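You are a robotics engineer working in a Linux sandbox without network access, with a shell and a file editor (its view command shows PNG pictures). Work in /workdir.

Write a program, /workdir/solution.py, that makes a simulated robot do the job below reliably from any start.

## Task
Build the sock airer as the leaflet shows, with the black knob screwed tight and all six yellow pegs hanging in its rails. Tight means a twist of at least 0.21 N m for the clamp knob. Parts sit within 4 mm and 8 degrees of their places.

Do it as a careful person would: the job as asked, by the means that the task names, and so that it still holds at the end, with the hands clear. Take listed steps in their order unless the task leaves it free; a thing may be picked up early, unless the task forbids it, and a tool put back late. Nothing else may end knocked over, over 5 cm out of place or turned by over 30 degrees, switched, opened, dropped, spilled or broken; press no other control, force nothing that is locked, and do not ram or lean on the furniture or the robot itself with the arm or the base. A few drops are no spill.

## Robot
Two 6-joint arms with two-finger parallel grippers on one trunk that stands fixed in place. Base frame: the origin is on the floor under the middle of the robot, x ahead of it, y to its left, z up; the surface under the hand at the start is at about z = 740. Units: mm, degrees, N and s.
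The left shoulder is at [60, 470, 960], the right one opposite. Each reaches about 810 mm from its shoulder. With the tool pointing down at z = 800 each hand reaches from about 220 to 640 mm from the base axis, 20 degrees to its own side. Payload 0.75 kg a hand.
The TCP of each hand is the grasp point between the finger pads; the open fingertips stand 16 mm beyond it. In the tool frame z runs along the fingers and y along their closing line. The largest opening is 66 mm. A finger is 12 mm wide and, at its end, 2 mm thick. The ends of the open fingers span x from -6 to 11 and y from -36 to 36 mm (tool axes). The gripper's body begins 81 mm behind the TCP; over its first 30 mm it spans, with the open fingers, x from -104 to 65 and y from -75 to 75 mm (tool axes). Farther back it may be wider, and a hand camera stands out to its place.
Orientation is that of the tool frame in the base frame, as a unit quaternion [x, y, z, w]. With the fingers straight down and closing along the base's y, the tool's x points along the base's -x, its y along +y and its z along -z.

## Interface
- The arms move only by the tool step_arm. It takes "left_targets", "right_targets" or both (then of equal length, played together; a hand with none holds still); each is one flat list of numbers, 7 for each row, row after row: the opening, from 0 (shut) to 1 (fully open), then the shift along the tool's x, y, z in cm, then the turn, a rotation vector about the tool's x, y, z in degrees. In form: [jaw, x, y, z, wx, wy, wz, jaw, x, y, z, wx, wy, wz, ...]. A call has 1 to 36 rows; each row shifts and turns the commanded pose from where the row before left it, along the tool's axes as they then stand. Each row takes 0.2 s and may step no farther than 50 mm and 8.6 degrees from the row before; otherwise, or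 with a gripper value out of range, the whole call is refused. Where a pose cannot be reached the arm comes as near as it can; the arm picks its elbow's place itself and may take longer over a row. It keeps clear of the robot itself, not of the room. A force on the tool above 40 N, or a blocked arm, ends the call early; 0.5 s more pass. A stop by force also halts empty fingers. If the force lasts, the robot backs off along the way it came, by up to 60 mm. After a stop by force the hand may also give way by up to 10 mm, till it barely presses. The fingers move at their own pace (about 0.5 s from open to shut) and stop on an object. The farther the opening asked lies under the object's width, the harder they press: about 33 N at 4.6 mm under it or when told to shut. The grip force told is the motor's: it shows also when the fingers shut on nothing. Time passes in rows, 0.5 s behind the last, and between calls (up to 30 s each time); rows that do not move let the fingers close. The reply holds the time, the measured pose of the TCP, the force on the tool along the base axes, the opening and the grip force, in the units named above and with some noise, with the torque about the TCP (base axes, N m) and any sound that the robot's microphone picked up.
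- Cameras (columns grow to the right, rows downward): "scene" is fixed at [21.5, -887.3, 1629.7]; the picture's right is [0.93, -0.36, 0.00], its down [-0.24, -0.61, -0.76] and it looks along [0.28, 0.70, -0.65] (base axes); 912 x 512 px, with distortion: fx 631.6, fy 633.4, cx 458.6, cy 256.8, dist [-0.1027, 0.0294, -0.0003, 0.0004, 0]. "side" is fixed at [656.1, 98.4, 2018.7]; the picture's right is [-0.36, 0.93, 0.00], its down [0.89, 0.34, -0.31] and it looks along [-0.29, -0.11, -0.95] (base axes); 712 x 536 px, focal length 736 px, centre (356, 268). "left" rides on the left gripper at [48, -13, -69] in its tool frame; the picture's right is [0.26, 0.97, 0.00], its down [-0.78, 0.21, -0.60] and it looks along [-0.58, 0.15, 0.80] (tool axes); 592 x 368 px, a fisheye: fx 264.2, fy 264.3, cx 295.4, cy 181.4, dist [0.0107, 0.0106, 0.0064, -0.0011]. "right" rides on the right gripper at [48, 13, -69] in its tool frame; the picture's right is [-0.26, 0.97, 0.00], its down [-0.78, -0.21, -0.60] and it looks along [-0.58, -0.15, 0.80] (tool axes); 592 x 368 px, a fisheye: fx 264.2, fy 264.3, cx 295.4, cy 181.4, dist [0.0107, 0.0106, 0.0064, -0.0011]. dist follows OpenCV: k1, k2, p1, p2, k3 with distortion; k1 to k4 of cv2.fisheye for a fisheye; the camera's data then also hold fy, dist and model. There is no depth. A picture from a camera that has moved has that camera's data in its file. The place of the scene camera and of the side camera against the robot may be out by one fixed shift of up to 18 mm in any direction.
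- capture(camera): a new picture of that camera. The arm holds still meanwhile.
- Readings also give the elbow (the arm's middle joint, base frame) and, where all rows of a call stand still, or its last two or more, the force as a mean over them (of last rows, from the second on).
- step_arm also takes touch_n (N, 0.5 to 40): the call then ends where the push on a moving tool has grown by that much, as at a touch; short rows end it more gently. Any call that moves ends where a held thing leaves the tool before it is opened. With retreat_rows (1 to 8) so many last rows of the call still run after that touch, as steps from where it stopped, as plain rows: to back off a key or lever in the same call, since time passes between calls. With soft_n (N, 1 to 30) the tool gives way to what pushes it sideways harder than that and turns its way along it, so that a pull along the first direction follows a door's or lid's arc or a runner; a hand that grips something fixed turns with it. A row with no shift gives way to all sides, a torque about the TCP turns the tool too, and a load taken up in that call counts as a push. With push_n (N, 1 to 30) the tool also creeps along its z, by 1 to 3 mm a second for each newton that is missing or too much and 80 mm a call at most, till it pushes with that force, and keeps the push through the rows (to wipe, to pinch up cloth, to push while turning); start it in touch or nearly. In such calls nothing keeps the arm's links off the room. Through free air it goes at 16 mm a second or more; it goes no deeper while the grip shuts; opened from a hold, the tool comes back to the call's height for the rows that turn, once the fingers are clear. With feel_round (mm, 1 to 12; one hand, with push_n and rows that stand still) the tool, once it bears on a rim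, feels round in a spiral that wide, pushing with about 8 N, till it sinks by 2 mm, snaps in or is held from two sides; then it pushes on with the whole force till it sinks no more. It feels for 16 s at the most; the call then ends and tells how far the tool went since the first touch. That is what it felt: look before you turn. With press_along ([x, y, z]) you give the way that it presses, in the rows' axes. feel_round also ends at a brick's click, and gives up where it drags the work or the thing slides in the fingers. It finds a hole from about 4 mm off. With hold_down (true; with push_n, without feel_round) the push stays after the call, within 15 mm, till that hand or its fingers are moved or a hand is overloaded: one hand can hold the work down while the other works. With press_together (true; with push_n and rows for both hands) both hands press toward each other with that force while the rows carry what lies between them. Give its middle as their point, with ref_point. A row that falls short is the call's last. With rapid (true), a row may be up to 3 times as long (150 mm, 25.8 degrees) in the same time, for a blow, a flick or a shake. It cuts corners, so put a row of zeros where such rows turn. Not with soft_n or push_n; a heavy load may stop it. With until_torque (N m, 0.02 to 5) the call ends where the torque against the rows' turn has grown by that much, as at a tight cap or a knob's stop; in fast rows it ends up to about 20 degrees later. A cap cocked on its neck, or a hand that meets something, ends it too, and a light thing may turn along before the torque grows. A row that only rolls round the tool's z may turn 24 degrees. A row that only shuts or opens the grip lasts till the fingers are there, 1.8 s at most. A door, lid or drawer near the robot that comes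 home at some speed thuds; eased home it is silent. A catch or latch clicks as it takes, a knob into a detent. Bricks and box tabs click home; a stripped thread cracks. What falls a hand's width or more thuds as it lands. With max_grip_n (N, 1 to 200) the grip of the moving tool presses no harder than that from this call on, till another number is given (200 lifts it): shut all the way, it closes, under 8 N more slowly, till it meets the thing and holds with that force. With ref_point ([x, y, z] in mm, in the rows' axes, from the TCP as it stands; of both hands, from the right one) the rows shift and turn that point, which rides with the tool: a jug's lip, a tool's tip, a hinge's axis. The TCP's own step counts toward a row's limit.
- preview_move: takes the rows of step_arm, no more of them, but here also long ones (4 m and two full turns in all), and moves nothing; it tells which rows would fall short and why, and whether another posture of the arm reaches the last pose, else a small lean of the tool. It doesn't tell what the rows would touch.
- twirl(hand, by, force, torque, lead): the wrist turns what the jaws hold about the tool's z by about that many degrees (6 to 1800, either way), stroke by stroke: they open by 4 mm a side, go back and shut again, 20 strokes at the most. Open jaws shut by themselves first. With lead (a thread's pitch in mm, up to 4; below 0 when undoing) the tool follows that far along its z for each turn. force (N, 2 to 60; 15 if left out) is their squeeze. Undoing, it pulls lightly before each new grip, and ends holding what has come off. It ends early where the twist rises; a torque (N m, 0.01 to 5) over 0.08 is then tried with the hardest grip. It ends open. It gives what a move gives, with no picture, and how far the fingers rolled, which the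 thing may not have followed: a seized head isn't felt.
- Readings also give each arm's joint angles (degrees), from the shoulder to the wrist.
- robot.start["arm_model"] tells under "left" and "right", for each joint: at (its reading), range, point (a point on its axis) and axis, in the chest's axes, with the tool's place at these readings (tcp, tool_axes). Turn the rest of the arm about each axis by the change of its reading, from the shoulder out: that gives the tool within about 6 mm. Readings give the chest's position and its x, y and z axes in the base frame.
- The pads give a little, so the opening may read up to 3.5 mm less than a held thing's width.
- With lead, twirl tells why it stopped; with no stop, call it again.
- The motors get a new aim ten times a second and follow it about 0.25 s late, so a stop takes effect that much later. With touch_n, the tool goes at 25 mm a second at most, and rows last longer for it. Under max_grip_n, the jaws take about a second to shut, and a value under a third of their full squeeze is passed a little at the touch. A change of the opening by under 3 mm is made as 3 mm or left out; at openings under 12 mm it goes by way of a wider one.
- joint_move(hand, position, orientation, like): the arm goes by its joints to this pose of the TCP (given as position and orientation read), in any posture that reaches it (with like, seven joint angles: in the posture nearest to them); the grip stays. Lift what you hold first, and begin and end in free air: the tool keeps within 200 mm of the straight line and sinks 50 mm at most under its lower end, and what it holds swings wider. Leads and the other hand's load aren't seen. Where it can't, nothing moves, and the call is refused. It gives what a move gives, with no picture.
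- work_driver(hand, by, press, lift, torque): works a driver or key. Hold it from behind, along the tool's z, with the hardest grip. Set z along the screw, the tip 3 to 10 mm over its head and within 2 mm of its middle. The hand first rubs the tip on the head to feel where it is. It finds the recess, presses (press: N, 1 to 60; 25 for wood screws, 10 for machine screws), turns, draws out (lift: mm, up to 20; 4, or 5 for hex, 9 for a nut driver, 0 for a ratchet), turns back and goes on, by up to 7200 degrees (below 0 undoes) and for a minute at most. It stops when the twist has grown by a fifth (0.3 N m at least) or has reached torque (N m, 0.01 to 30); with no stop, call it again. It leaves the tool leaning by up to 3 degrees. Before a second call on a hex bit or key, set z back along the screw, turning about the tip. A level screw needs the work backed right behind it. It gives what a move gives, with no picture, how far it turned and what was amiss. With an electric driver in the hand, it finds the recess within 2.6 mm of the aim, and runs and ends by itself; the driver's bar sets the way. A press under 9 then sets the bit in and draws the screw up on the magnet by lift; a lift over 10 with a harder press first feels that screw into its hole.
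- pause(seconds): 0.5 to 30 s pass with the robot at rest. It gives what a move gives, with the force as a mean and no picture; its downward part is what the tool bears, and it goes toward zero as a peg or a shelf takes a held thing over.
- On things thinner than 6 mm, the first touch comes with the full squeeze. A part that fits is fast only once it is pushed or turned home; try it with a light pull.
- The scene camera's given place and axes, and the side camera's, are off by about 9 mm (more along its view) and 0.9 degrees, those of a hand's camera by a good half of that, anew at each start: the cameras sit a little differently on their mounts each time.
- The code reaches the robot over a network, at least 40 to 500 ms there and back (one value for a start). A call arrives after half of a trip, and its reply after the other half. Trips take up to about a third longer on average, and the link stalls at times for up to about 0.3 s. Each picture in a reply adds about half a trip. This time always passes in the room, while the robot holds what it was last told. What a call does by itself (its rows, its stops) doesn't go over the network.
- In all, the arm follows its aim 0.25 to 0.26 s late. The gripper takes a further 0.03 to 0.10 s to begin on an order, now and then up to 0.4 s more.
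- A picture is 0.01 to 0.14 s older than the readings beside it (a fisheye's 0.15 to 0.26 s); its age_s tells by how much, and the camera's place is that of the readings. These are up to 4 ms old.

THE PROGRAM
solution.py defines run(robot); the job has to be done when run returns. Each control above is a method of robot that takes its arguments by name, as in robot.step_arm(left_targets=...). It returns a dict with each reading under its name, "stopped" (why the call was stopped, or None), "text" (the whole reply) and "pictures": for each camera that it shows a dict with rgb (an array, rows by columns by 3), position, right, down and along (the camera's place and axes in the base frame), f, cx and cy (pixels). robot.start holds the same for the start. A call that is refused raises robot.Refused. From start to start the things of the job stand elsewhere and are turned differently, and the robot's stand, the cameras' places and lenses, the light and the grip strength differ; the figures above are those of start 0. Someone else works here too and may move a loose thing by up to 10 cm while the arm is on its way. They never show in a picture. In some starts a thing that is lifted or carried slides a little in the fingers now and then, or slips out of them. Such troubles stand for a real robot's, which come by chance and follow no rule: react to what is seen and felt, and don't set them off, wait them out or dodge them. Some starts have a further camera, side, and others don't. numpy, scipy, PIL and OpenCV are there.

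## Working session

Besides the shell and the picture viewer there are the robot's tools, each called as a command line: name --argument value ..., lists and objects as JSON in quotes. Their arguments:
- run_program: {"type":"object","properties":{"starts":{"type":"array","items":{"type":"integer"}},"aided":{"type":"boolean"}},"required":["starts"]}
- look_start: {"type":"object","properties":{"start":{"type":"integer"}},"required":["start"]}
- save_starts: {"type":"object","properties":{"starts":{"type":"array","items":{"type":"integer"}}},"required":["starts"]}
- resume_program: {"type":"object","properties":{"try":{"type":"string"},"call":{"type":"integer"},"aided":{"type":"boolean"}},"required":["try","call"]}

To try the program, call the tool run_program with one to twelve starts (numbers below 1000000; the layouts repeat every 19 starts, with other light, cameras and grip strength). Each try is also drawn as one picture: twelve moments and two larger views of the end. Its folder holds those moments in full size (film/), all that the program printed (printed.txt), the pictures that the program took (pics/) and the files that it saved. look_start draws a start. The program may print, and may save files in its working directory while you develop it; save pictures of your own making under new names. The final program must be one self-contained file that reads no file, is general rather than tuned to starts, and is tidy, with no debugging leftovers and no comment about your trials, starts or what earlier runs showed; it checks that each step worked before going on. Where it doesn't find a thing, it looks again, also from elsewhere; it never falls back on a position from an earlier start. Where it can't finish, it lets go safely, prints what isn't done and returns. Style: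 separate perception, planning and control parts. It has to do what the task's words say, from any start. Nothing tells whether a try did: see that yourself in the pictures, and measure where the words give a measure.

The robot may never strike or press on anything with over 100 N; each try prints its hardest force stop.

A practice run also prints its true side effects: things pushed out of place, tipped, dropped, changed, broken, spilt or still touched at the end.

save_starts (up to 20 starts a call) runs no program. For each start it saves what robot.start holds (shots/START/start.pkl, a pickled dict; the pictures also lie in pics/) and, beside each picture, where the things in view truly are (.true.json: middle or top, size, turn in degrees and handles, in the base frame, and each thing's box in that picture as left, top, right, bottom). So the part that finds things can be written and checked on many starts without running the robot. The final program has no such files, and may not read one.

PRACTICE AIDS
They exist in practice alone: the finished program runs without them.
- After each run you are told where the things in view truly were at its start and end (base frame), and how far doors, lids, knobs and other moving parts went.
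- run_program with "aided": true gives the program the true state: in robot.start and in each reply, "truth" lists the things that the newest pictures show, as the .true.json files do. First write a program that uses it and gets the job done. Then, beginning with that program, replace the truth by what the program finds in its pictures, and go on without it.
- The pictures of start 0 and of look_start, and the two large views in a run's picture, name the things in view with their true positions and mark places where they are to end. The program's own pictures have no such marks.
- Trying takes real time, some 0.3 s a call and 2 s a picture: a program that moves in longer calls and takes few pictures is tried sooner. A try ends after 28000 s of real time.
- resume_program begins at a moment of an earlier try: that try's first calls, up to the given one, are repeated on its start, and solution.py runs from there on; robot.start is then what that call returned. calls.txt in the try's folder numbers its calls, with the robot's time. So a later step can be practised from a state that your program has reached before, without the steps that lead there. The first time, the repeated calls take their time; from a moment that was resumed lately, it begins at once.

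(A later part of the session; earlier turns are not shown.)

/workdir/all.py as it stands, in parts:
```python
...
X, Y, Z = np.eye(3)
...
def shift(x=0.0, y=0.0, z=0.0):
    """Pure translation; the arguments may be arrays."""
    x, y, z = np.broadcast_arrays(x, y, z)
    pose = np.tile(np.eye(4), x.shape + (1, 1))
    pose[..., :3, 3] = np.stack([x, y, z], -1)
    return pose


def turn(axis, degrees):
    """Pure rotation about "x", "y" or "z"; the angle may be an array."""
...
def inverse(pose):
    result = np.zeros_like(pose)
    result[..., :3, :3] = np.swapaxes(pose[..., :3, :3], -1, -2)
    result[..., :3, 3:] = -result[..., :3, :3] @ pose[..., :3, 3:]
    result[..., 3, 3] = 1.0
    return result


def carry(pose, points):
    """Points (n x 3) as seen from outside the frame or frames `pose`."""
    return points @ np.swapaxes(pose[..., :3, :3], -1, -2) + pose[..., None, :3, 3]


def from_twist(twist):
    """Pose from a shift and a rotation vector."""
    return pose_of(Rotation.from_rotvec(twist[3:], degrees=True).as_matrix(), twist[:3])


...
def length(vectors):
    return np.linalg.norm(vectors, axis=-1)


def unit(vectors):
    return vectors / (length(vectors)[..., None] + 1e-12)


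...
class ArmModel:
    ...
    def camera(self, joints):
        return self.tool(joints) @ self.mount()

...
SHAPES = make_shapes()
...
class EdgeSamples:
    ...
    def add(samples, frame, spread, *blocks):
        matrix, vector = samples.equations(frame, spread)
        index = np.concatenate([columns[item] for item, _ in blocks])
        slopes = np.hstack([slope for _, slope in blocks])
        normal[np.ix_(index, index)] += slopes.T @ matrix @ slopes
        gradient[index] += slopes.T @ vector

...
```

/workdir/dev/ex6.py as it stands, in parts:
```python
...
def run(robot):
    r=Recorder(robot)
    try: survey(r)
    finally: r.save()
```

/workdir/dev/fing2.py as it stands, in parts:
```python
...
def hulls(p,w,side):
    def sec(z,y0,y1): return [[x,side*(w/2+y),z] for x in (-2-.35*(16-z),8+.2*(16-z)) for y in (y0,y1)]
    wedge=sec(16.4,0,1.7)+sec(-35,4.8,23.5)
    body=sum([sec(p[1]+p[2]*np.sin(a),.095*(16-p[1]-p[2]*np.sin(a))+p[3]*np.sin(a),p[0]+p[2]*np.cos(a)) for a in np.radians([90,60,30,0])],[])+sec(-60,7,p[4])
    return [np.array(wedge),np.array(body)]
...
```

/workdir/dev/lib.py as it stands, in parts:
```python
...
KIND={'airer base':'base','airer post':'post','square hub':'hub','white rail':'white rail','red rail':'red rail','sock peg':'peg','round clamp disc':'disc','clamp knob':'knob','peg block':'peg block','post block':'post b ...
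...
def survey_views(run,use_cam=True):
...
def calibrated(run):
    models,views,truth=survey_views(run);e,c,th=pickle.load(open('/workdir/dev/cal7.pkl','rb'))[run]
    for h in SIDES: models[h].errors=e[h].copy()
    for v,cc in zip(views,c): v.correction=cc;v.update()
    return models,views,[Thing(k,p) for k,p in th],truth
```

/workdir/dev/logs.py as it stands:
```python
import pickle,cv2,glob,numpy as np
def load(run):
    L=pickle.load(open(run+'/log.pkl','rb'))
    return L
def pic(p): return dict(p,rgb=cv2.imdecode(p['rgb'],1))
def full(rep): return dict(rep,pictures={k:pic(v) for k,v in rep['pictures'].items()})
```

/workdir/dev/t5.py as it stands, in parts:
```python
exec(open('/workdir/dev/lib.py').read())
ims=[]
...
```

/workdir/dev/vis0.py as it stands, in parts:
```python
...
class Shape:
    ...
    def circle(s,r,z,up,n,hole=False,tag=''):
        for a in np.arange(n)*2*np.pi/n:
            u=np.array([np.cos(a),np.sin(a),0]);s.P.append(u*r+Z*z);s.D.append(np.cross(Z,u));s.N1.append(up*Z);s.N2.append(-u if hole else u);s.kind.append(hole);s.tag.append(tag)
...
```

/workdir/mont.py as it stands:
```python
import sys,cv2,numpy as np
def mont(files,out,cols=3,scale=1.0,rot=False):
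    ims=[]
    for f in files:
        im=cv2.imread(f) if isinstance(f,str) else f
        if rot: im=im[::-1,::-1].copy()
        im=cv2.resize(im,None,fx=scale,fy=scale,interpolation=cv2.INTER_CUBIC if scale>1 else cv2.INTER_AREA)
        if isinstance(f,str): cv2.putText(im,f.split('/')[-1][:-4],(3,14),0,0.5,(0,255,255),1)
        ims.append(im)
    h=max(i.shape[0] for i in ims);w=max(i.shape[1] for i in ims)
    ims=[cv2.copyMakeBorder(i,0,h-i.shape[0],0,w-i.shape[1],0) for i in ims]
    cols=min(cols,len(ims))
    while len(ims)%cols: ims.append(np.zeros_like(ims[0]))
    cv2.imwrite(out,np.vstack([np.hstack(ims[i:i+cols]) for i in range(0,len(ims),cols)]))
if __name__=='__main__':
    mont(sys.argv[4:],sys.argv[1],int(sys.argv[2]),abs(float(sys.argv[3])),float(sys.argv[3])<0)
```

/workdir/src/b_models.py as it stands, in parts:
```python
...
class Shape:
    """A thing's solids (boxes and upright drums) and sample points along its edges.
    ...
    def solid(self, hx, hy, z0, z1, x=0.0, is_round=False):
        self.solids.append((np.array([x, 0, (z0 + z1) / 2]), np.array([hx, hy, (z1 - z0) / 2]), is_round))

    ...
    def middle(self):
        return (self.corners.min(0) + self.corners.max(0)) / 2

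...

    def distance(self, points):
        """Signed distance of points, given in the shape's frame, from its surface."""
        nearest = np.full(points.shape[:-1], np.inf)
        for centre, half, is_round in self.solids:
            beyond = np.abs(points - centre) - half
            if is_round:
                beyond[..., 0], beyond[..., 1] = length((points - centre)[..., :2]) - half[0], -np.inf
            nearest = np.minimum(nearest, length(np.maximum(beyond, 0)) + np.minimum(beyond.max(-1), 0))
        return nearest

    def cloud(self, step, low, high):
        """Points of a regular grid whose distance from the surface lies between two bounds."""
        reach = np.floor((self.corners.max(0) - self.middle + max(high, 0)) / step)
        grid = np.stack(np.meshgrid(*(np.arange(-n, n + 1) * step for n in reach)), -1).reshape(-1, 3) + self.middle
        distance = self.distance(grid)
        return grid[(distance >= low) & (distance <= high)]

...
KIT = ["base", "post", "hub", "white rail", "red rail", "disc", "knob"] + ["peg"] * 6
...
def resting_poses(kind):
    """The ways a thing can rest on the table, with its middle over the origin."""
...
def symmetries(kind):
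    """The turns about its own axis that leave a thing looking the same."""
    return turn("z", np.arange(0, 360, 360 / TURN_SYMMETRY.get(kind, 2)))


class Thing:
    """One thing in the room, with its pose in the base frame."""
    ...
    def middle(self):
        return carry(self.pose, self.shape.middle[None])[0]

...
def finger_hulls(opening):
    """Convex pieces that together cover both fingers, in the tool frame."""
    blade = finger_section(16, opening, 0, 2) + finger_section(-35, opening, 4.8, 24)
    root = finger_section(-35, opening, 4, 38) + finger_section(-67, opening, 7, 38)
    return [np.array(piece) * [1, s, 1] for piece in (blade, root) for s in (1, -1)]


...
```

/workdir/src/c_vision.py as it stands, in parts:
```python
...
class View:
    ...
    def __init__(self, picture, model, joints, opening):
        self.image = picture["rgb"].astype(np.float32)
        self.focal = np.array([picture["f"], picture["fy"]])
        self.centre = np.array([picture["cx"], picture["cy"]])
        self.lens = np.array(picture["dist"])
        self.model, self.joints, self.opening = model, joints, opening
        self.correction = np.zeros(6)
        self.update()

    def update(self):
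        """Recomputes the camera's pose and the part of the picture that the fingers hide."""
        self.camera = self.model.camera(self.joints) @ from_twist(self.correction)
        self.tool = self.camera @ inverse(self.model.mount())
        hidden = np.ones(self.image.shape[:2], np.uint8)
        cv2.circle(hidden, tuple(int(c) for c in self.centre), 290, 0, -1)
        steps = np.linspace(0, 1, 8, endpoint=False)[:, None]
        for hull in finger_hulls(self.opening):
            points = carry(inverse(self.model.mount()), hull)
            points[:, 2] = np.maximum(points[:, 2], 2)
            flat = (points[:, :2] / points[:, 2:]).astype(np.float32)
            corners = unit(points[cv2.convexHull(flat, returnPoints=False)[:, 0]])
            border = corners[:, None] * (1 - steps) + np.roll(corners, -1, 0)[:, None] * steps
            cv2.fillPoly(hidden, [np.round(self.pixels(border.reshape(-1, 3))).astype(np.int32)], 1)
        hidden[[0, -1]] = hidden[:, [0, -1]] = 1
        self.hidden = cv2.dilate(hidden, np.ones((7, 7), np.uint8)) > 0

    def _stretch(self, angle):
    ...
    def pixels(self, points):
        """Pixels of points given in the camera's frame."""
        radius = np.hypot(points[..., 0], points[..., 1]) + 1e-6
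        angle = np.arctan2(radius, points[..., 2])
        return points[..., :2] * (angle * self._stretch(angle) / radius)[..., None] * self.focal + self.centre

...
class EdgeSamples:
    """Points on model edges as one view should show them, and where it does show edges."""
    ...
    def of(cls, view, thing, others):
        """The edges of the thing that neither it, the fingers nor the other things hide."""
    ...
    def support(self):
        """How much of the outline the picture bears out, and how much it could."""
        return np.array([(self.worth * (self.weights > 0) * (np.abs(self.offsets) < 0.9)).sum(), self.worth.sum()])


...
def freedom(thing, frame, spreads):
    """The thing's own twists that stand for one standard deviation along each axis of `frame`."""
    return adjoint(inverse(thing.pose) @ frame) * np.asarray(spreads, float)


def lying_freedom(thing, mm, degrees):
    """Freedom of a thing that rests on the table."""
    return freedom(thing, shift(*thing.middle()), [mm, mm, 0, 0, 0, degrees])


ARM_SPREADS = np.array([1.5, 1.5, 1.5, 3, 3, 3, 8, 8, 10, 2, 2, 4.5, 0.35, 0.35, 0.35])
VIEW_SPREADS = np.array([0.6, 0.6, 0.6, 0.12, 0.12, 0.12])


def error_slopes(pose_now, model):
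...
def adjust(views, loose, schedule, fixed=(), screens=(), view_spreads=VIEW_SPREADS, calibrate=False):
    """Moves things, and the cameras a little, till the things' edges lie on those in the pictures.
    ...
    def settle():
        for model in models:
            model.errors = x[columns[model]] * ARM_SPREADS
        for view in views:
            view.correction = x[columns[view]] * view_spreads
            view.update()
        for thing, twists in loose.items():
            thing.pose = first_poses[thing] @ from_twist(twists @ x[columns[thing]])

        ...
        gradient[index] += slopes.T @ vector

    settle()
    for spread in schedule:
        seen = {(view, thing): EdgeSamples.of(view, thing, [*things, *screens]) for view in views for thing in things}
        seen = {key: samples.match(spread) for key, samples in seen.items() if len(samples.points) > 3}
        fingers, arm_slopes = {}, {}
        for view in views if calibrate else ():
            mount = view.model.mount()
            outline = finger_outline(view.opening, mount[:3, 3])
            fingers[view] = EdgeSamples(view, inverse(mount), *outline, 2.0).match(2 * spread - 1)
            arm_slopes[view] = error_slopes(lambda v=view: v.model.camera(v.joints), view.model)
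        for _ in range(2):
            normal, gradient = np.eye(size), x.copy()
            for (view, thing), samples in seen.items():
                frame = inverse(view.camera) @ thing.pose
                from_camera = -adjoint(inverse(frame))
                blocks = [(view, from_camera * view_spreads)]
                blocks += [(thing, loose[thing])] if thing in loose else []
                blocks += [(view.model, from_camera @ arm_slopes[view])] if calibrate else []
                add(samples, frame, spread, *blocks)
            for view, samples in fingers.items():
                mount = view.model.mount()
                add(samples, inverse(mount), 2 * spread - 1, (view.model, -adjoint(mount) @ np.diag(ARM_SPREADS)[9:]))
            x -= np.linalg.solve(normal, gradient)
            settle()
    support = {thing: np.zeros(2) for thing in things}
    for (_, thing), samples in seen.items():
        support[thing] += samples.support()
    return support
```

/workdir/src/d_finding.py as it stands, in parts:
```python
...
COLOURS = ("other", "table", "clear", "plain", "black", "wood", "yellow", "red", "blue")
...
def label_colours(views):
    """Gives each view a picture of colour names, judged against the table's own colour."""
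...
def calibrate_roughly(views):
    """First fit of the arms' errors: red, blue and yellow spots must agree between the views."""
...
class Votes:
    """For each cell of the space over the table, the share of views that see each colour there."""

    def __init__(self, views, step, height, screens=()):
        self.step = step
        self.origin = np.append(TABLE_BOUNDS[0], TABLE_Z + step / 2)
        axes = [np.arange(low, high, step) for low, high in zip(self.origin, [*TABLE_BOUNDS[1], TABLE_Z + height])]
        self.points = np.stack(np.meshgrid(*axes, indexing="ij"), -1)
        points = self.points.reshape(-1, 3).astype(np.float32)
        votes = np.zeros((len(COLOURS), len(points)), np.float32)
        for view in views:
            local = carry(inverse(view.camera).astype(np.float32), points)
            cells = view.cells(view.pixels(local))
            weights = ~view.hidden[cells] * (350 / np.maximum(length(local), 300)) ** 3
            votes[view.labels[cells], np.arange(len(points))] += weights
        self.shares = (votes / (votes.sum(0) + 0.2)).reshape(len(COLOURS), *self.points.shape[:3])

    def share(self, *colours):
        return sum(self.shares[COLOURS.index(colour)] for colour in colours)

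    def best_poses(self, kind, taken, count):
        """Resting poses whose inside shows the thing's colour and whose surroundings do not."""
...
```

View /workdir/view/a.png

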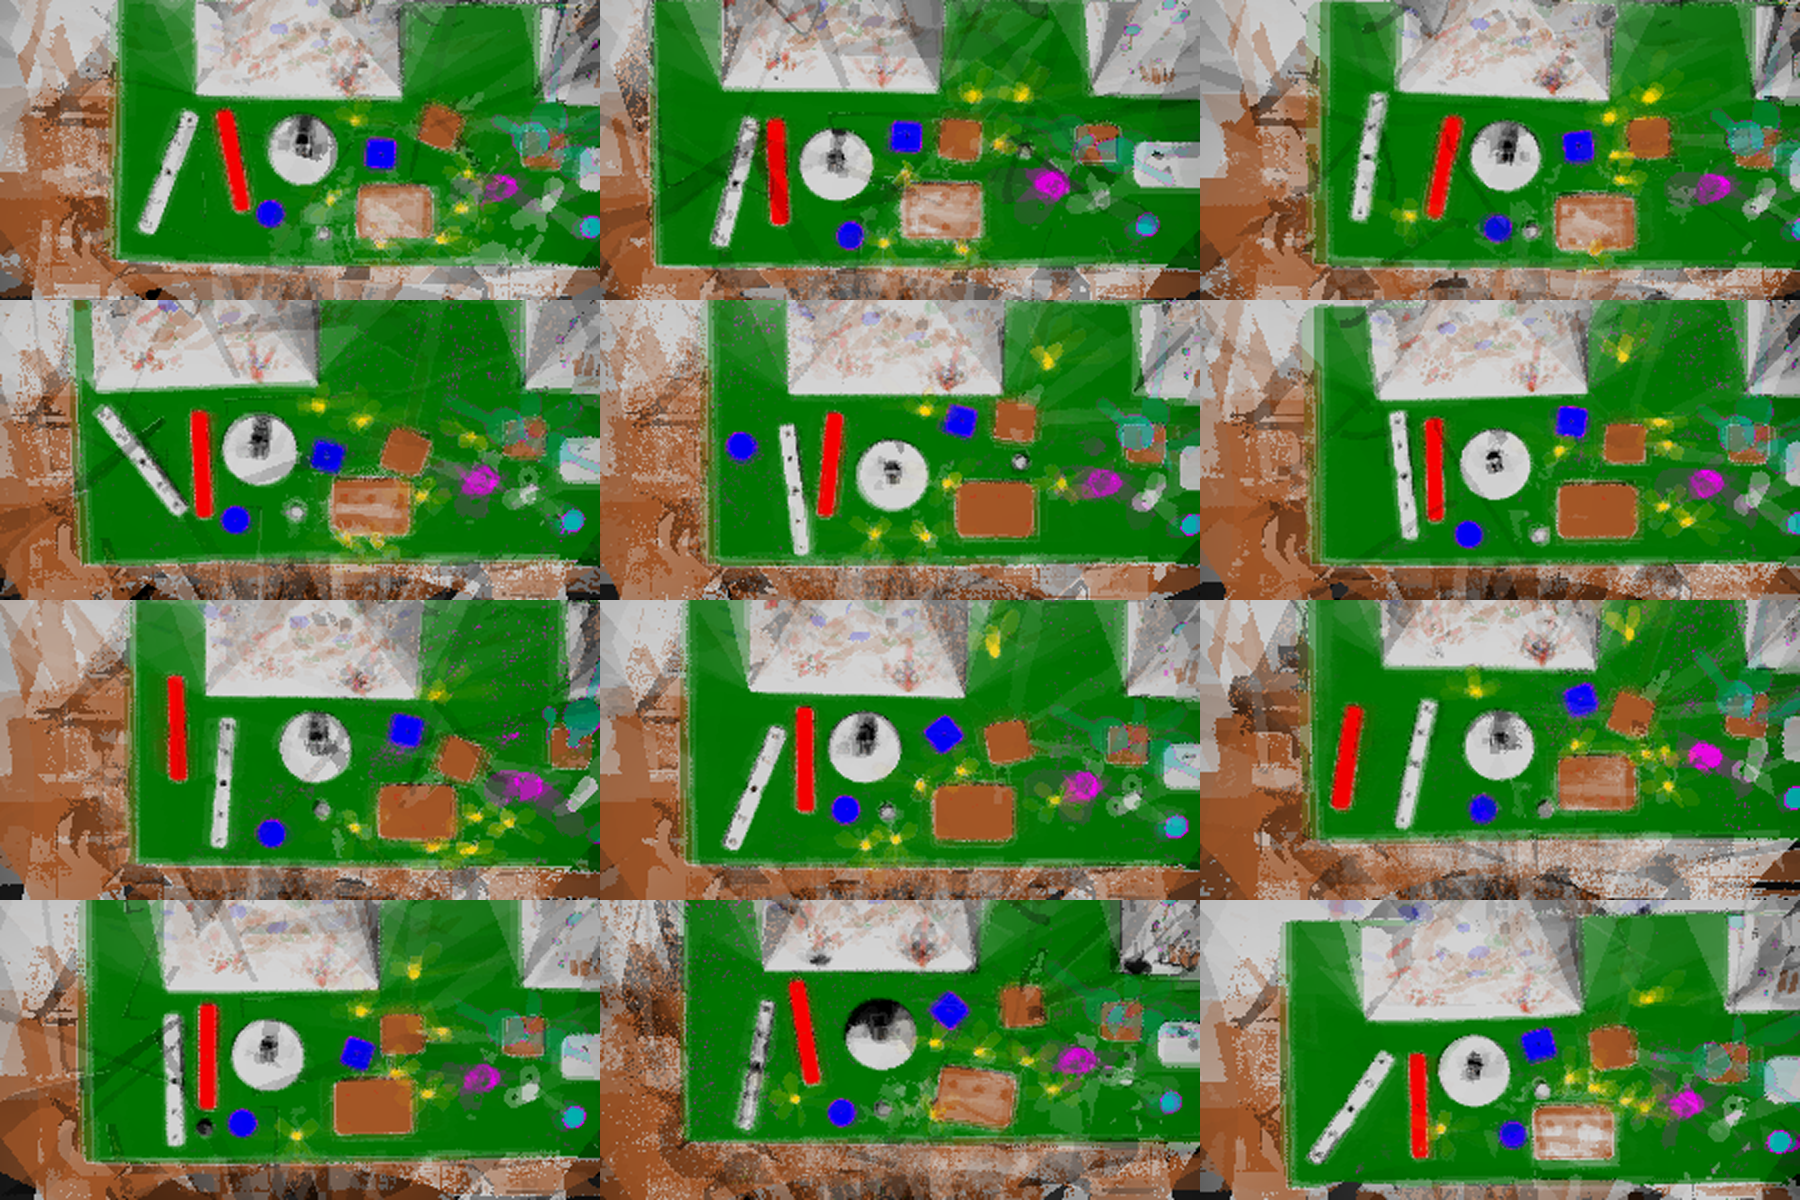

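```bash
cd /workdir && python3 - <<'EOF'
s=open('src/c_vision.py').read()
s=s.replace('''        self.correction = np.zeros(6)
        self.update()

    def update(self):
        """Recomputes the camera's pose and the part of the picture that the fingers hide."""
        self.camera = self.model.camera(self.joints) @ from_twist(self.correction)
        self.tool = self.camera @ inverse(self.model.mount())
        hidden = np.ones(self.image.shape[:2], np.uint8)
        cv2.circle(hidden, tuple(int(c) for c in self.centre), 290, 0, -1)
        steps = np.linspace(0, 1, 8, endpoint=False)[:, None]
        for hull in finger_hulls(self.opening):
            points = carry(inverse(self.model.mount()), hull)
            points[:, 2] = np.maximum(points[:, 2], 2)
            flat = (points[:, :2] / points[:, 2:]).astype(np.float32)
            corners = unit(points[cv2.convexHull(flat, returnPoints=False)[:, 0]])
            border = corners[:, None] * (1 - steps) + np.roll(corners, -1, 0)[:, None] * steps
            cv2.fillPoly(hidden, [np.round(self.pixels(border.reshape(-1, 3))).astype(np.int32)], 1)
        hidden[[0, -1]] = hidden[:, [0, -1]] = 1
        self.hidden = cv2.dilate(hidden, np.ones((7, 7), np.uint8)) > 0
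''','''        self.place()
        self.mask_fingers()

    def place(self, correction=(0, 0, 0, 0, 0, 0)):
        """Puts the camera where the arm's model has it, apart from a small correction."""
        self.camera = self.model.camera(self.joints) @ from_twist(np.array(correction, float))
        self.tool = self.camera @ inverse(self.model.mount())

    def mask_fingers(self):
        """Marks the pixels that show the fingers or lie outside the lens's circle."""
        rim = np.ones(self.image.shape[:2], np.uint8)
        cv2.circle(rim, tuple(int(c) for c in self.centre), 287, 0, -1)
        rim[:4] = rim[-4:] = rim[:, :4] = rim[:, -4:] = 1
        self.hidden = (rim > 0) | self.covered_by(carry(self.tool, hull) for hull in finger_hulls(self.opening))

    def covered_by(self, hulls):
        """The pixels in or next to the outlines of convex sets of points."""
        mask = np.zeros(self.image.shape[:2], np.uint8)
        steps = np.linspace(0, 1, 8, endpoint=False)[:, None]
        for hull in hulls:
            points = carry(inverse(self.camera), hull)
            if points[:, 2].max() > 2:
                points[:, 2] = np.maximum(points[:, 2], 2)
                flat = (points[:, :2] / points[:, 2:]).astype(np.float32)
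                corners = unit(points[cv2.convexHull(flat, returnPoints=False)[:, 0]])
                border = corners[:, None] * (1 - steps) + np.roll(corners, -1, 0)[:, None] * steps
                cv2.fillPoly(mask, [np.round(self.pixels(border.reshape(-1, 3))).astype(np.int32)], 1)
        return cv2.dilate(mask, np.ones((7, 7), np.uint8)) > 0
''')
s=s.replace('''        return np.array([(self.worth * (self.weights > 0) * (np.abs(self.offsets) < 0.9)).sum(), self.worth.sum()])''',
'''        borne_out = np.sqrt(self.weights * self.worth) * np.exp(-self.offsets ** 2 / 0.9)
        return np.array([borne_out.sum(), self.worth.sum()])''')
s=s.replace('''        for view in views:
            view.correction = x[columns[view]] * view_spreads
            view.update()
''','''        for view in views if view_spreads.any() else ():
            view.place(x[columns[view]] * view_spreads)
''').replace('''            mount = view.model.mount()
            outline =''','''            view.mask_fingers()
            mount = view.model.mount()
            outline =''').replace('''    support = {thing: np.zeros(2) for thing in things}
    for (_, thing), samples in seen.items():
        support[thing] += samples.support()
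    return support''','''    support = {thing: np.array([0.0, 3.0]) for thing in things}
    for (_, thing), samples in seen.items():
        support[thing] += samples.support()
    return {thing: found / possible for thing, (found, possible) in support.items()}''').replace('''VIEW_SPREADS = np.array([0.6, 0.6, 0.6, 0.12, 0.12, 0.12])
''','''VIEW_SPREADS = np.array([0.6, 0.6, 0.6, 0.12, 0.12, 0.12])
STILL = np.zeros(6)
''')
open('src/c_vision.py','w').write(s)
s=open('src/b_models.py').read()
s=s.replace('''    def distance(self, points):
        return self.shape''','''    def hulls(self):
        """For each solid, points whose convex hull is that solid."""
        for centre, half, is_round in self.shape.solids:
            flat = carry(turn("z", np.arange(0, 360, 30)), X[None])[:, 0] if is_round else [X + Y, X - Y, Y - X, -X - Y]
            yield carry(self.pose, centre + half * np.concatenate([np.array(flat) + Z, np.array(flat) - Z]))

    def distance(self, points):
        return self.shape''')
open('src/b_models.py','w').write(s)
s=open('src/d_finding.py').read()
s=s.replace('''    for view in views:
        view.update()
''','''    for view in views:
        view.place()
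''').replace("def __init__(self, views, step, height, screens=()):","def __init__(self, views, step, height, ignored=()):").replace('''            weights = ~view.hidden[cells] * (350''','''            hidden = view.hidden | view.covered_by(hull for thing in ignored for hull in thing.hulls())
            weights = ~hidden[cells] * (350''').replace("    def share(self, *colours):",'''    def share(self, *colours):''')
s+='''

def best_views(views, thing, count):
    """The views that show most of the thing."""
    seen = [EdgeSamples.of(view, thing, []).worth.sum() for view in views]
    return [views[k] for k in np.argsort(seen)[::-1][:count]]


def fit_resting(views, thing, others, schedule=(3, 2, 1.5, 1)):
    """Fits a thing that lies on the table, tries its other ways to stand, and returns the support."""
    tries = []
    for pose in look_alikes(thing):
        trial = Thing(thing.kind, pose)
        support = adjust(views, {trial: lying_freedom(trial, 5, 12)}, schedule, screens=others, view_spreads=STILL)
        tries.append((support[trial], trial.pose))
    support, thing.pose = max(tries, key=lambda entry: entry[0])
    return support


def look_alikes(thing):
    """Poses that colours alone cannot tell from the thing's own."""
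    if thing.kind == "base":
        return thing.pose @ turn("z", [0, 30, 60])
    if thing.kind == "peg" and abs(thing.pose[2, 2]) > 0.9:
        return thing.pose @ turn("z", np.arange(0, 180, 30))
    if thing.kind in ("peg", "white rail", "red rail"):
        rests = [rest for rest in resting_poses(thing.kind) if thing.kind != "peg" or abs(rest[2, 2]) < 0.9]
        axis = 2 if thing.kind == "peg" else 0
        return [shift(*thing.middle()[:2]) @ turn("z", heading(thing.pose[:3, axis]) - heading(rest[:3, axis])) @ rest
                for rest in rests]
    return [thing.pose]


def heading(direction):
    return np.degrees(np.arctan2(direction[..., 1], direction[..., 0]))


def overlaps(a, b):
    return (b.distance(carry(a.pose, a.shape.cloud(4.0, -99, -1))) < -1).any()


def find_things(views, kinds, known):
    """Finds things of the given kinds (one for each mention) beside those already known."""
    votes = Votes(views, 4.0, 108)
    found = []
    for kind in [kind for kind in SEARCH_ORDER if kind in kinds]:
        wanted, rated = kinds.count(kind), []
        others = known + found
        candidates = votes.best_poses(kind, others, wanted + 3)
        if kind == "post":
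            candidates = [(1.2, block.pose @ shift(z=6)) for block in others if block.kind == "post block"] + candidates
        for score, pose in candidates:
            if score > min(candidates[:wanted], key=lambda entry: entry[0])[0] - 0.25:
                thing = Thing(kind, pose)
                support = fit_resting(best_views(views, thing, 6), thing, others)
                rated.append((score + 1.5 * support, thing, score, support))
        DEBUG.append((kind, [(round(r[2], 2), round(r[3], 2)) for r in rated]))
        for rating, thing, *_ in sorted(rated, key=lambda entry: -entry[0]):
            rivals = [other for other in known + found if (kind, other.kind) != ("post", "post block")]
            if wanted and rating > (0.6 if kind == "cover" else 1.3) and not any(overlaps(thing, other) for other in rivals):
                found.append(thing)
                wanted -= 1
    return found


DEBUG = []
SEARCH_ORDER = ("base", "hub", "disc", "red rail", "white rail", "peg block", "post block", "post", "peg", "knob", "cover")
FURNISHINGS = ["peg block", "post block", "cover"]


def calibrate(views):
    """Finds both arms' errors from the survey's pictures."""
    adjust(views, {}, (4, 3, 2, 1, 1), calibrate=True)
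    label_colours(views)
    calibrate_roughly(views)
    marks = find_things(views, ["base", "hub", "disc", "red rail", "white rail", "peg block", "post block"], [])
    adjust(views, {thing: lying_freedom(thing, 20, 5) for thing in marks}, (4, 3, 2.5, 2, 1.5, 1, 1), calibrate=True)


class Ground:
    """The table's outline and the heights of whatever stands on it apart from the known things."""

    def __init__(self, views, known):
        votes = Votes(views, 6.0, 280, ignored=known)
        self.step, self.origin = votes.step, votes.origin[:2]
        bare = votes.share("table", "clear")
        top = cv2.morphologyEx((bare[:, :, 0] > 0.6).astype(np.uint8), cv2.MORPH_OPEN, np.ones((5, 5), np.uint8))
        self.table = cv2.fillConvexPoly(np.zeros_like(top), cv2.convexHull(cv2.findNonZero(top)), 1) > 0
        filled = bare < 0.12
        foot = filled[:, :, 1] & (votes.share(*COLOURS)[:, :, 1] > 0.6) & ndimage.binary_erosion(self.table, iterations=3, border_value=1)
        foot = ndimage.binary_dilation(ndimage.binary_opening(foot, np.ones((2, 2))))
        filled = ndimage.binary_dilation(filled, np.ones((3, 3, 1)))
        self.heights = foot * np.cumprod(filled[:, :, 1:], axis=2).sum(2) * self.step + foot * self.step
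'''
open('src/d_finding.py','w').write(s)
s=open('dev/lib.py').read().replace("v.correction=cc;v.update()","v.place(cc);v.mask_fingers()");open('dev/lib.py','w').write(s)
EOF
cat >> dev/lib.py <<'EOF'
def compare(things,truth):
    tt=[t for t in truth if t['name'] in KIND];A=[];B=[]
    for t in things:
        if t.kind in('base','hub','disc','red rail','white rail','post block'):
            c=[x for x in tt if KIND[x['name']]==t.kind]
            if c: A.append(t.middle()[:2]);B.append(c[0]['centre'][:2])
    A=np.array(A);B=np.array(B);a=A-A.mean(0);b=B-B.mean(0);th=np.degrees(np.arctan2((a[:,0]*b[:,1]-a[:,1]*b[:,0]).sum(),(a*b).sum()))
    G=shift(*B.mean(0))@turn('z',th)@shift(*-A.mean(0));out=[]
    for t in things:
        c=[x for x in tt if KIND[x['name']]==t.kind];m=carry(G,t.middle()[None])[0]
        if not c: continue
        x=min(c,key=lambda x:length(m[:2]-x['centre'][:2]));p=360/len(symmetries(t.kind));dy=(heading((G@t.pose)[:3,0])-x['yaw']+p/2)%p-p/2
        e=length(m[:2]-x['centre'][:2])
        if e>1.5 or (p>20 and abs(dy)>4) or (t.pose[2,2]<.9)!=(x['tilt']>20): out.append(f"{t.kind} {e:.1f}mm {dy:.0f}deg up{t.pose[2,2]:.1f}/{x['tilt']}")
    return f'n={len(things)} gauge {B.mean(0)-A.mean(0)} {th:.1f}',out
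def topview(g,things):
    im=np.zeros(g.heights.shape+(3,),np.uint8);im[g.table]=(0,80,0);hm=cv2.applyColorMap(np.clip(g.heights*.9,0,255).astype(np.uint8),cv2.COLORMAP_JET);im[g.heights>0]=hm[g.heights>0]
    im=cv2.resize(im,None,fx=3,fy=3,interpolation=cv2.INTER_NEAREST)
    for t in things:
        for h in t.hulls(): cv2.polylines(im,[cv2.convexHull((((h[:,:2]-g.origin)/g.step+.5)*3)[:,::-1].astype(np.int32))],True,(255,255,255))
    return im[::-1,::-1].copy()
EOF
cat > dev/t6.py <<'EOF'
exec(open('/workdir/dev/lib.py').read())
from multiprocessing import Pool
def one(run):
    t0=time.time();models,views,truth=survey_views(run)
    calibrate(views);t1=time.time();DEBUG.clear()
    things=find_things(views,KIT+FURNISHINGS,[]);t2=time.time()
    adjust(views,{t:lying_freedom(t,5,5) for t in things},(1.5,1,1),calibrate=True)
    g=Ground(views,things)
    print(run[9:],round(t1-t0),round(t2-t1),round(time.time()-t2),*compare(things,truth),'\n   ',[(k,np.array(v).tolist()) for k,v in DEBUG if k in('post','peg','knob','cover')])
    pickle.dump((models,things,g),open(run+'/world.pkl','wb'))
    return topview(g,things)
with Pool(2) as p: mont(p.map(one,sorted(glob.glob(sys.argv[1]))),'view/a.png',3,1)
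EOF
python3 dev/t6.py 'runs/007_*'
```

```text
start1007 8 11 4 n=16 gauge [-0.76 -0.96] 0.4 ['peg block 1.5mm 0deg up1.0/0', 'peg 1.6mm 2deg up1.0/0', 'peg 2.0mm 2deg up1.0/0', 'cover 4.2mm 2deg up1.0/0'] 
    [('post', [[1.2, 0.56]]), ('peg', [[1.31, 0.68], [1.1, 0.58], [1.01, 0.59], [0.98, 0.61], [0.85, 0.54], [0.85, 0.3], [0.81, 0.29], [0.76, 0.3], [0.72, 0.58]]), ('knob', [[1.18, 0.41], [1.0, 0.67], [0.96, 0.21], [0.94, 0.25]]), ('cover', [[0.46, 0.28]])]
start11 8 8 6 n=16 gauge [ 0.91 -9.74] -0.6 ['white rail 1.7mm -0deg up1.0/0', 'peg 1.4mm 5deg up1.0/0', 'peg 1.8mm 86deg up1.0/0', 'peg 1.9mm -1deg up1.0/0', 'knob 600.3mm -7deg up0.0/0'] 
    [('post', [[1.2, 0.49]]), ('peg', [[1.25, 0.45], [1.24, 0.48], [1.1, 0.6], [1.06, 0.32], [1.05, 0.61], [1.04, 0.65], [0.98, 0.3], [0.87, 0.65], [0.8, 0.24]]), ('knob', [[0.95, 0.28], [0.95, 0.23], [0.93, 0.26], [0.89, 0.21]]), ('cover', [[0.5, 0.39], [0.32, 0.18], [0.31, 0.18]])]
start3 12 9 3 n=16 gauge [-0.93 -3.9 ] -0.4 ['peg block 1.5mm -0deg up1.0/0', 'peg 1.8mm -1deg up1.0/0', 'peg 1.8mm 2deg up1.0/0', 'knob 2.4mm 3deg up1.0/0', 'cover 1.8mm 3deg up1.0/0'] 
    [('post', [[1.2, 0.61], [0.99, 0.21]]), ('peg', [[1.33, 0.69], [1.28, 0.72], [1.27, 0.73], [1.19, 0.73], [1.19, 0.67], [1.15, 0.64], [1.12, 0.32], [1.05, 0.34]]), ('knob', [[1.24, 0.39], [1.11, 0.72], [1.0, 0.25]]), ('cover', [[0.36, 0.57], [0.3, 0.14]])]
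start39 10 8 3 n=16 gauge [0.15 1.04] 0.0 [] 
    [('post', [[1.2, 0.72], [0.96, 0.19]]), ('peg', [[1.33, 0.71], [1.31, 0.72], [1.26, 0.75], [1.23, 0.76], [1.22, 0.61], [1.22, 0.72], [0.98, 0.34]]), ('knob', [[1.21, 0.53], [1.03, 0.77], [0.98, 0.28], [0.97, 0.34]]), ('cover', [[0.49, 0.44], [0.34, 0.19], [0.28, 0.16]])]
start6 10 9 3 n=16 gauge [-3.12 -0.81] -0.1 [] 
    [('post', [[1.2, 0.67]]), ('peg', [[1.35, 0.78], [1.32, 0.74], [1.24, 0.65], [1.19, 0.69], [1.16, 0.69], [1.12, 0.31], [1.12, 0.69], [0.87, 0.4]]), ('knob', [[1.25, 0.5], [1.22, 0.76]]), ('cover', [[0.56, 0.61], [0.43, 0.3], [0.39, 0.2]])]
start7 10 9 3 n=16 gauge [-8.15 -1.7 ] -0.2 ['peg 0.9mm 5deg up1.0/0'] 
    [('post', [[1.2, 0.73], [0.99, 0.25]]), ('peg', [[1.32, 0.72], [1.25, 0.76], [1.23, 0.77], [1.2, 0.57], [1.13, 0.71], [1.07, 0.67], [1.04, 0.35], [1.03, 0.32]]), ('knob', [[1.28, 0.44], [1.2, 0.78]]), ('cover', [[0.34, 0.2], [0.27, 0.35]])]
start123456 8 11 4 n=15 gauge [ 4.42 11.14] 0.4 [] 
    [('post', [[1.2, 0.71]]), ('peg', [[1.32, 0.79], [1.3, 0.77], [1.28, 0.58], [1.27, 0.69], [1.24, 0.79], [1.18, 0.38], [1.09, 0.32]]), ('knob', [[1.26, 0.49], [1.11, 0.78]]), ('cover', [[0.38, 0.18], [0.28, 0.43]])]
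start2 9 8 6 n=16 gauge [-3.05 -5.39] -0.4 ['white rail 1.6mm 0deg up1.0/0', 'post block 1.9mm -0deg up1.0/0', 'post 1.9mm -1deg up1.0/0', 'peg 1.7mm -1deg up1.0/0', 'peg 2.8mm -1deg up1.0/0', 'cover 2.2mm 1deg up1.0/0'] 
    [('post', [[1.2, 0.71]]), ('peg', [[1.36, 0.73], [1.31, 0.73], [1.27, 0.68], [1.22, 0.64], [1.04, 0.67], [0.99, 0.66], [0.98, 0.35], [0.91, 0.33], [0.75, 0.33]]), ('knob', [[1.22, 0.48], [1.01, 0.78]]), ('cover', [[0.33, 0.61], [0.3, 0.2]])]
start4 12 9 4 n=16 gauge [ 1.42 -8.03] -0.0 ['peg 0.5mm 6deg up1.0/0', 'peg 0.3mm -4deg up1.0/0'] 
    [('post', [[1.2, 0.64]]), ('peg', [[1.31, 0.67], [1.26, 0.68], [1.21, 0.67], [1.21, 0.66], [1.15, 0.55], [1.12, 0.72], [0.9, 0.34], [0.88, 0.39]]), ('knob', [[1.27, 0.44], [1.12, 0.78]]), ('cover', [[0.42, 0.23], [0.33, 0.41], [0.31, 0.15]])]
start5 10 8 4 n=16 gauge [2.33 3.04] 0.1 ['peg 1.7mm 2deg up1.0/0', 'peg 2.1mm -3deg up1.0/0', 'cover 2.0mm 5deg up1.0/0'] 
    [('post', [[1.2, 0.65], [1.02, 0.25]]), ('peg', [[1.27, 0.67], [1.26, 0.69], [1.19, 0.7], [1.19, 0.74], [1.17, 0.62], [1.11, 0.7], [0.91, 0.34]]), ('knob', [[1.25, 0.44], [1.13, 0.76]]), ('cover', [[0.31, 0.25]])]
start8 9 8 4 n=16 gauge [ 0.77 -3.83] -0.1 ['peg block 1.9mm 0deg up1.0/0', 'peg 0.6mm -6deg up1.0/0', 'peg 1.5mm -85deg up1.0/0', 'peg 2.1mm 89deg up1.0/0', 'peg 1.7mm -2deg up1.0/0', 'cover 3.4mm 6deg up1.0/0'] 
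    [('post', [[1.2, 0.55]]), ('peg', [[1.34, 0.72], [1.33, 0.62], [1.24, 0.66], [1.22, 0.63], [1.22, 0.59], [0.93, 0.61], [0.88, 0.28], [0.86, 0.37], [0.86, 0.28]]), ('knob', [[1.21, 0.46], [1.01, 0.72]]), ('cover', [[0.39, 0.22], [0.28, 0.1]])]
start9 10 9 3 n=16 gauge [-4.49  0.16] -0.3 ['post 2.0mm 3deg up1.0/0', 'peg 3.8mm -2deg up1.0/0', 'peg 2.3mm 2deg up1.0/0', 'peg 1.6mm 8deg up1.0/0', 'cover 1.9mm -2deg up1.0/0'] 
    [('post', [[1.2, 0.62], [1.05, 0.24]]), ('peg', [[1.32, 0.71], [1.23, 0.5], [1.22, 0.69], [1.22, 0.67], [1.14, 0.53], [0.97, 0.54], [0.9, 0.31], [0.83, 0.28], [0.8, 0.28]]), ('knob', [[1.24, 0.42], [1.2, 0.73]]), ('cover', [[0.41, 0.43], [0.28, 0.16], [0.27, 0.21]])]
```

View /workdir/view/a.png

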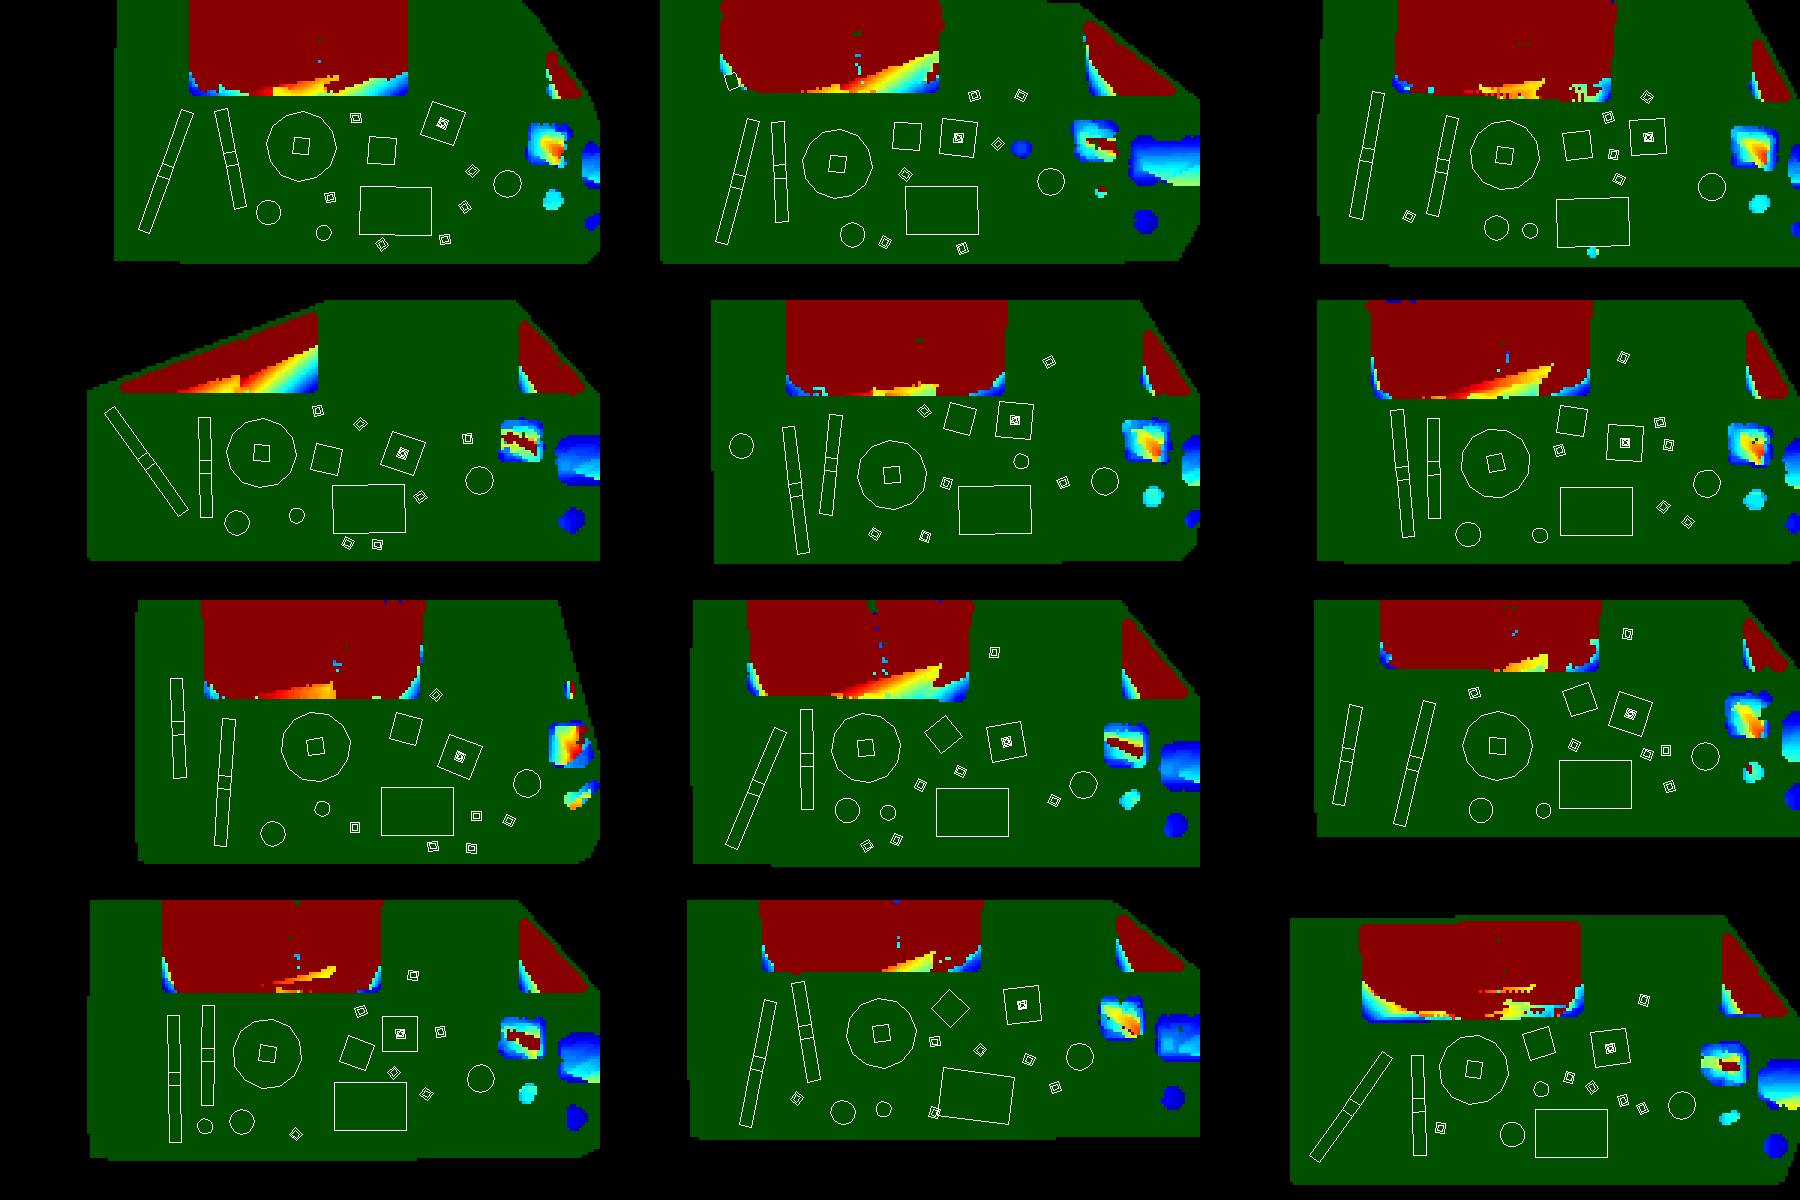

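```bash
cd /workdir && cat > dev/t7.py <<'EOF'
exec(open('/workdir/dev/lib.py').read())
seen=set()
for s in range(19):
    for f in glob.glob(f'shots/{s}/pics/*.true.json'):
        for t in json.load(open(f))['things']:
            if (t['name']=='leaflet' or t['tilt']>0) and (s,t['name'],tuple(t['centre'])) not in seen: seen.add((s,t['name'],tuple(t['centre'])));print(s,t['name'],t['centre'],t['size'],t['yaw'],t['tilt'],t['foot_top_z'])
ims=[]
for run,ks in (('runs/007_start5',(5,10,12)),('runs/007_start8',(13,15,11))):
    models,views,truth=survey_views(run)
    ims+=[views[k].image[::-1,::-1,::-1].astype(np.uint8) for k in ks]
mont(ims,'view/a.png',3,1)
EOF
python3 dev/t7.py
```

```text
4 leaflet [683.0, -37.0, 873.0] [420.0, 193.0, 265.0] -91.0 0 [740.0, 1005.0]
10 sock peg [482.0, -184.0, 748.0] [20.0, 18.0, 66.0] 149.0 85 [736.0, 759.0]
17 leaflet [685.0, -5.0, 873.0] [420.0, 193.0, 265.0] -92.0 0 [740.0, 1005.0]
```

View /workdir/view/a.png

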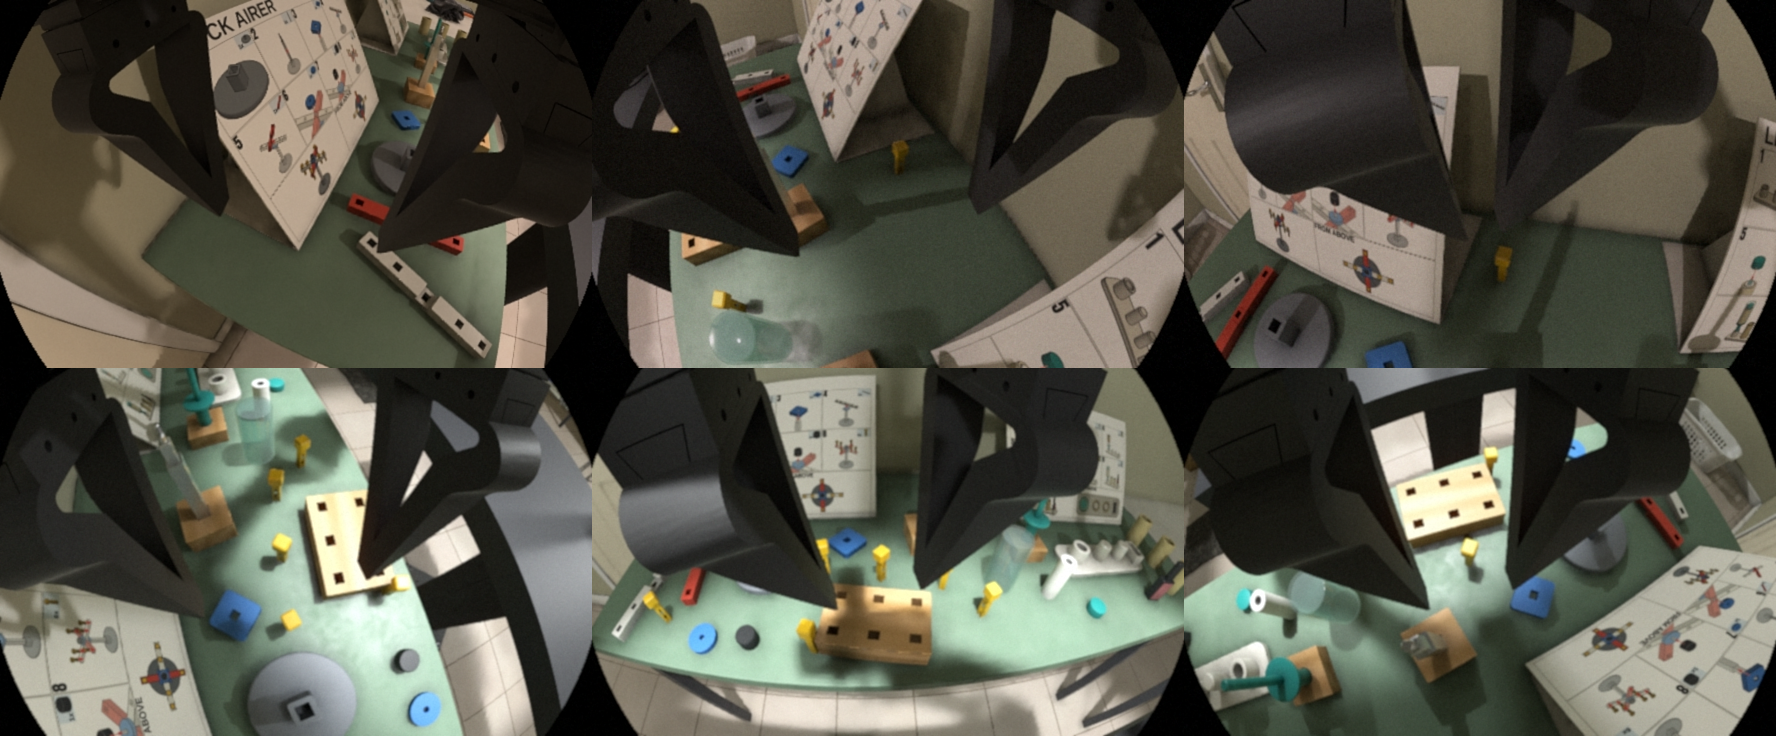

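```bash
cd /workdir && cat > dev/t8.py <<'EOF'
exec(open('/workdir/dev/lib.py').read())
for run in ['runs/007_start5','runs/007_start4','runs/007_start9','runs/007_start39']:
    _,views,truth=survey_views(run);models,things,g=pickle.load(open(run+'/world.pkl','rb'))
    for v in views: v.model=models[v.model.side];v.place();v.mask_fingers()
    lab,n=ndimage.label(g.heights>0);k=np.bincount(lab.ravel())[1:].argmax()+1;P=np.argwhere(lab==k)*g.step+g.origin
    x0=np.percentile(P[:,0],1)+4;y0=(P[:,1].min()+P[:,1].max())/2;res=[]
    for Ln in (297,301,305,309):
        s=Shape('plain',8.);s.solid(Ln/2,210,-2,0,x=Ln/2);s.rim(np.array([Ln/2,0,0]),Ln/2,210,1);SHAPES['leaflet']=s
        t=Thing('leaflet',shift(x0,y0,741)@turn('y',-60))
        sup=adjust(views,{t:freedom(t,shift(x0,y0,741),[10,10,3,.01,5,4])},(7,6,5,4,3,2,1.5,1,1),screens=things,view_spreads=STILL)
        res.append((Ln,round(sup[t],2),t.pose[:3,3].round(1),round(float(np.degrees(np.arcsin(t.pose[2,0]))),1)))
    print(run,res)
EOF
python3 dev/t8.py
```

```text
runs/007_start5 [(297, np.float64(0.66), array([587.5,  79.8, 744.1]), 60.1), (301, np.float64(0.67), array([587.4,  80.2, 744.9]), 60.2), (305, np.float64(0.67), array([587.6,  79.7, 743.7]), 60.0), (309, np.float64(0.66), array([587.5,  79.8, 744.4]), 60.1)]
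runs/007_start4 [(297, np.float64(0.62), array([584.9, -27.1, 743.5]), 60.2), (301, np.float64(0.64), array([584.6, -27.2, 745.6]), 60.0), (305, np.float64(0.67), array([585.1, -27. , 742. ]), 60.4), (309, np.float64(0.63), array([584.9, -27.1, 743.4]), 60.2)]
runs/007_start9 [(297, np.float64(0.59), array([542.4,  51.2, 744.1]), 60.2), (301, np.float64(0.57), array([542.4,  51.2, 744.4]), 60.2), (305, np.float64(0.63), array([542.4,  51.1, 743.9]), 60.2), (309, np.float64(0.54), array([542.3,  50.9, 743.9]), 60.1)]
runs/007_start39 [(297, np.float64(0.55), array([587.5,  31.2, 743.5]), 59.2), (301, np.float64(0.56), array([587.6,  30.7, 744.8]), 59.5), (305, np.float64(0.58), array([587.4,  31.4, 743.5]), 58.9), (309, np.float64(0.54), array([587.3,  31.4, 743.6]), 58.8)]
```

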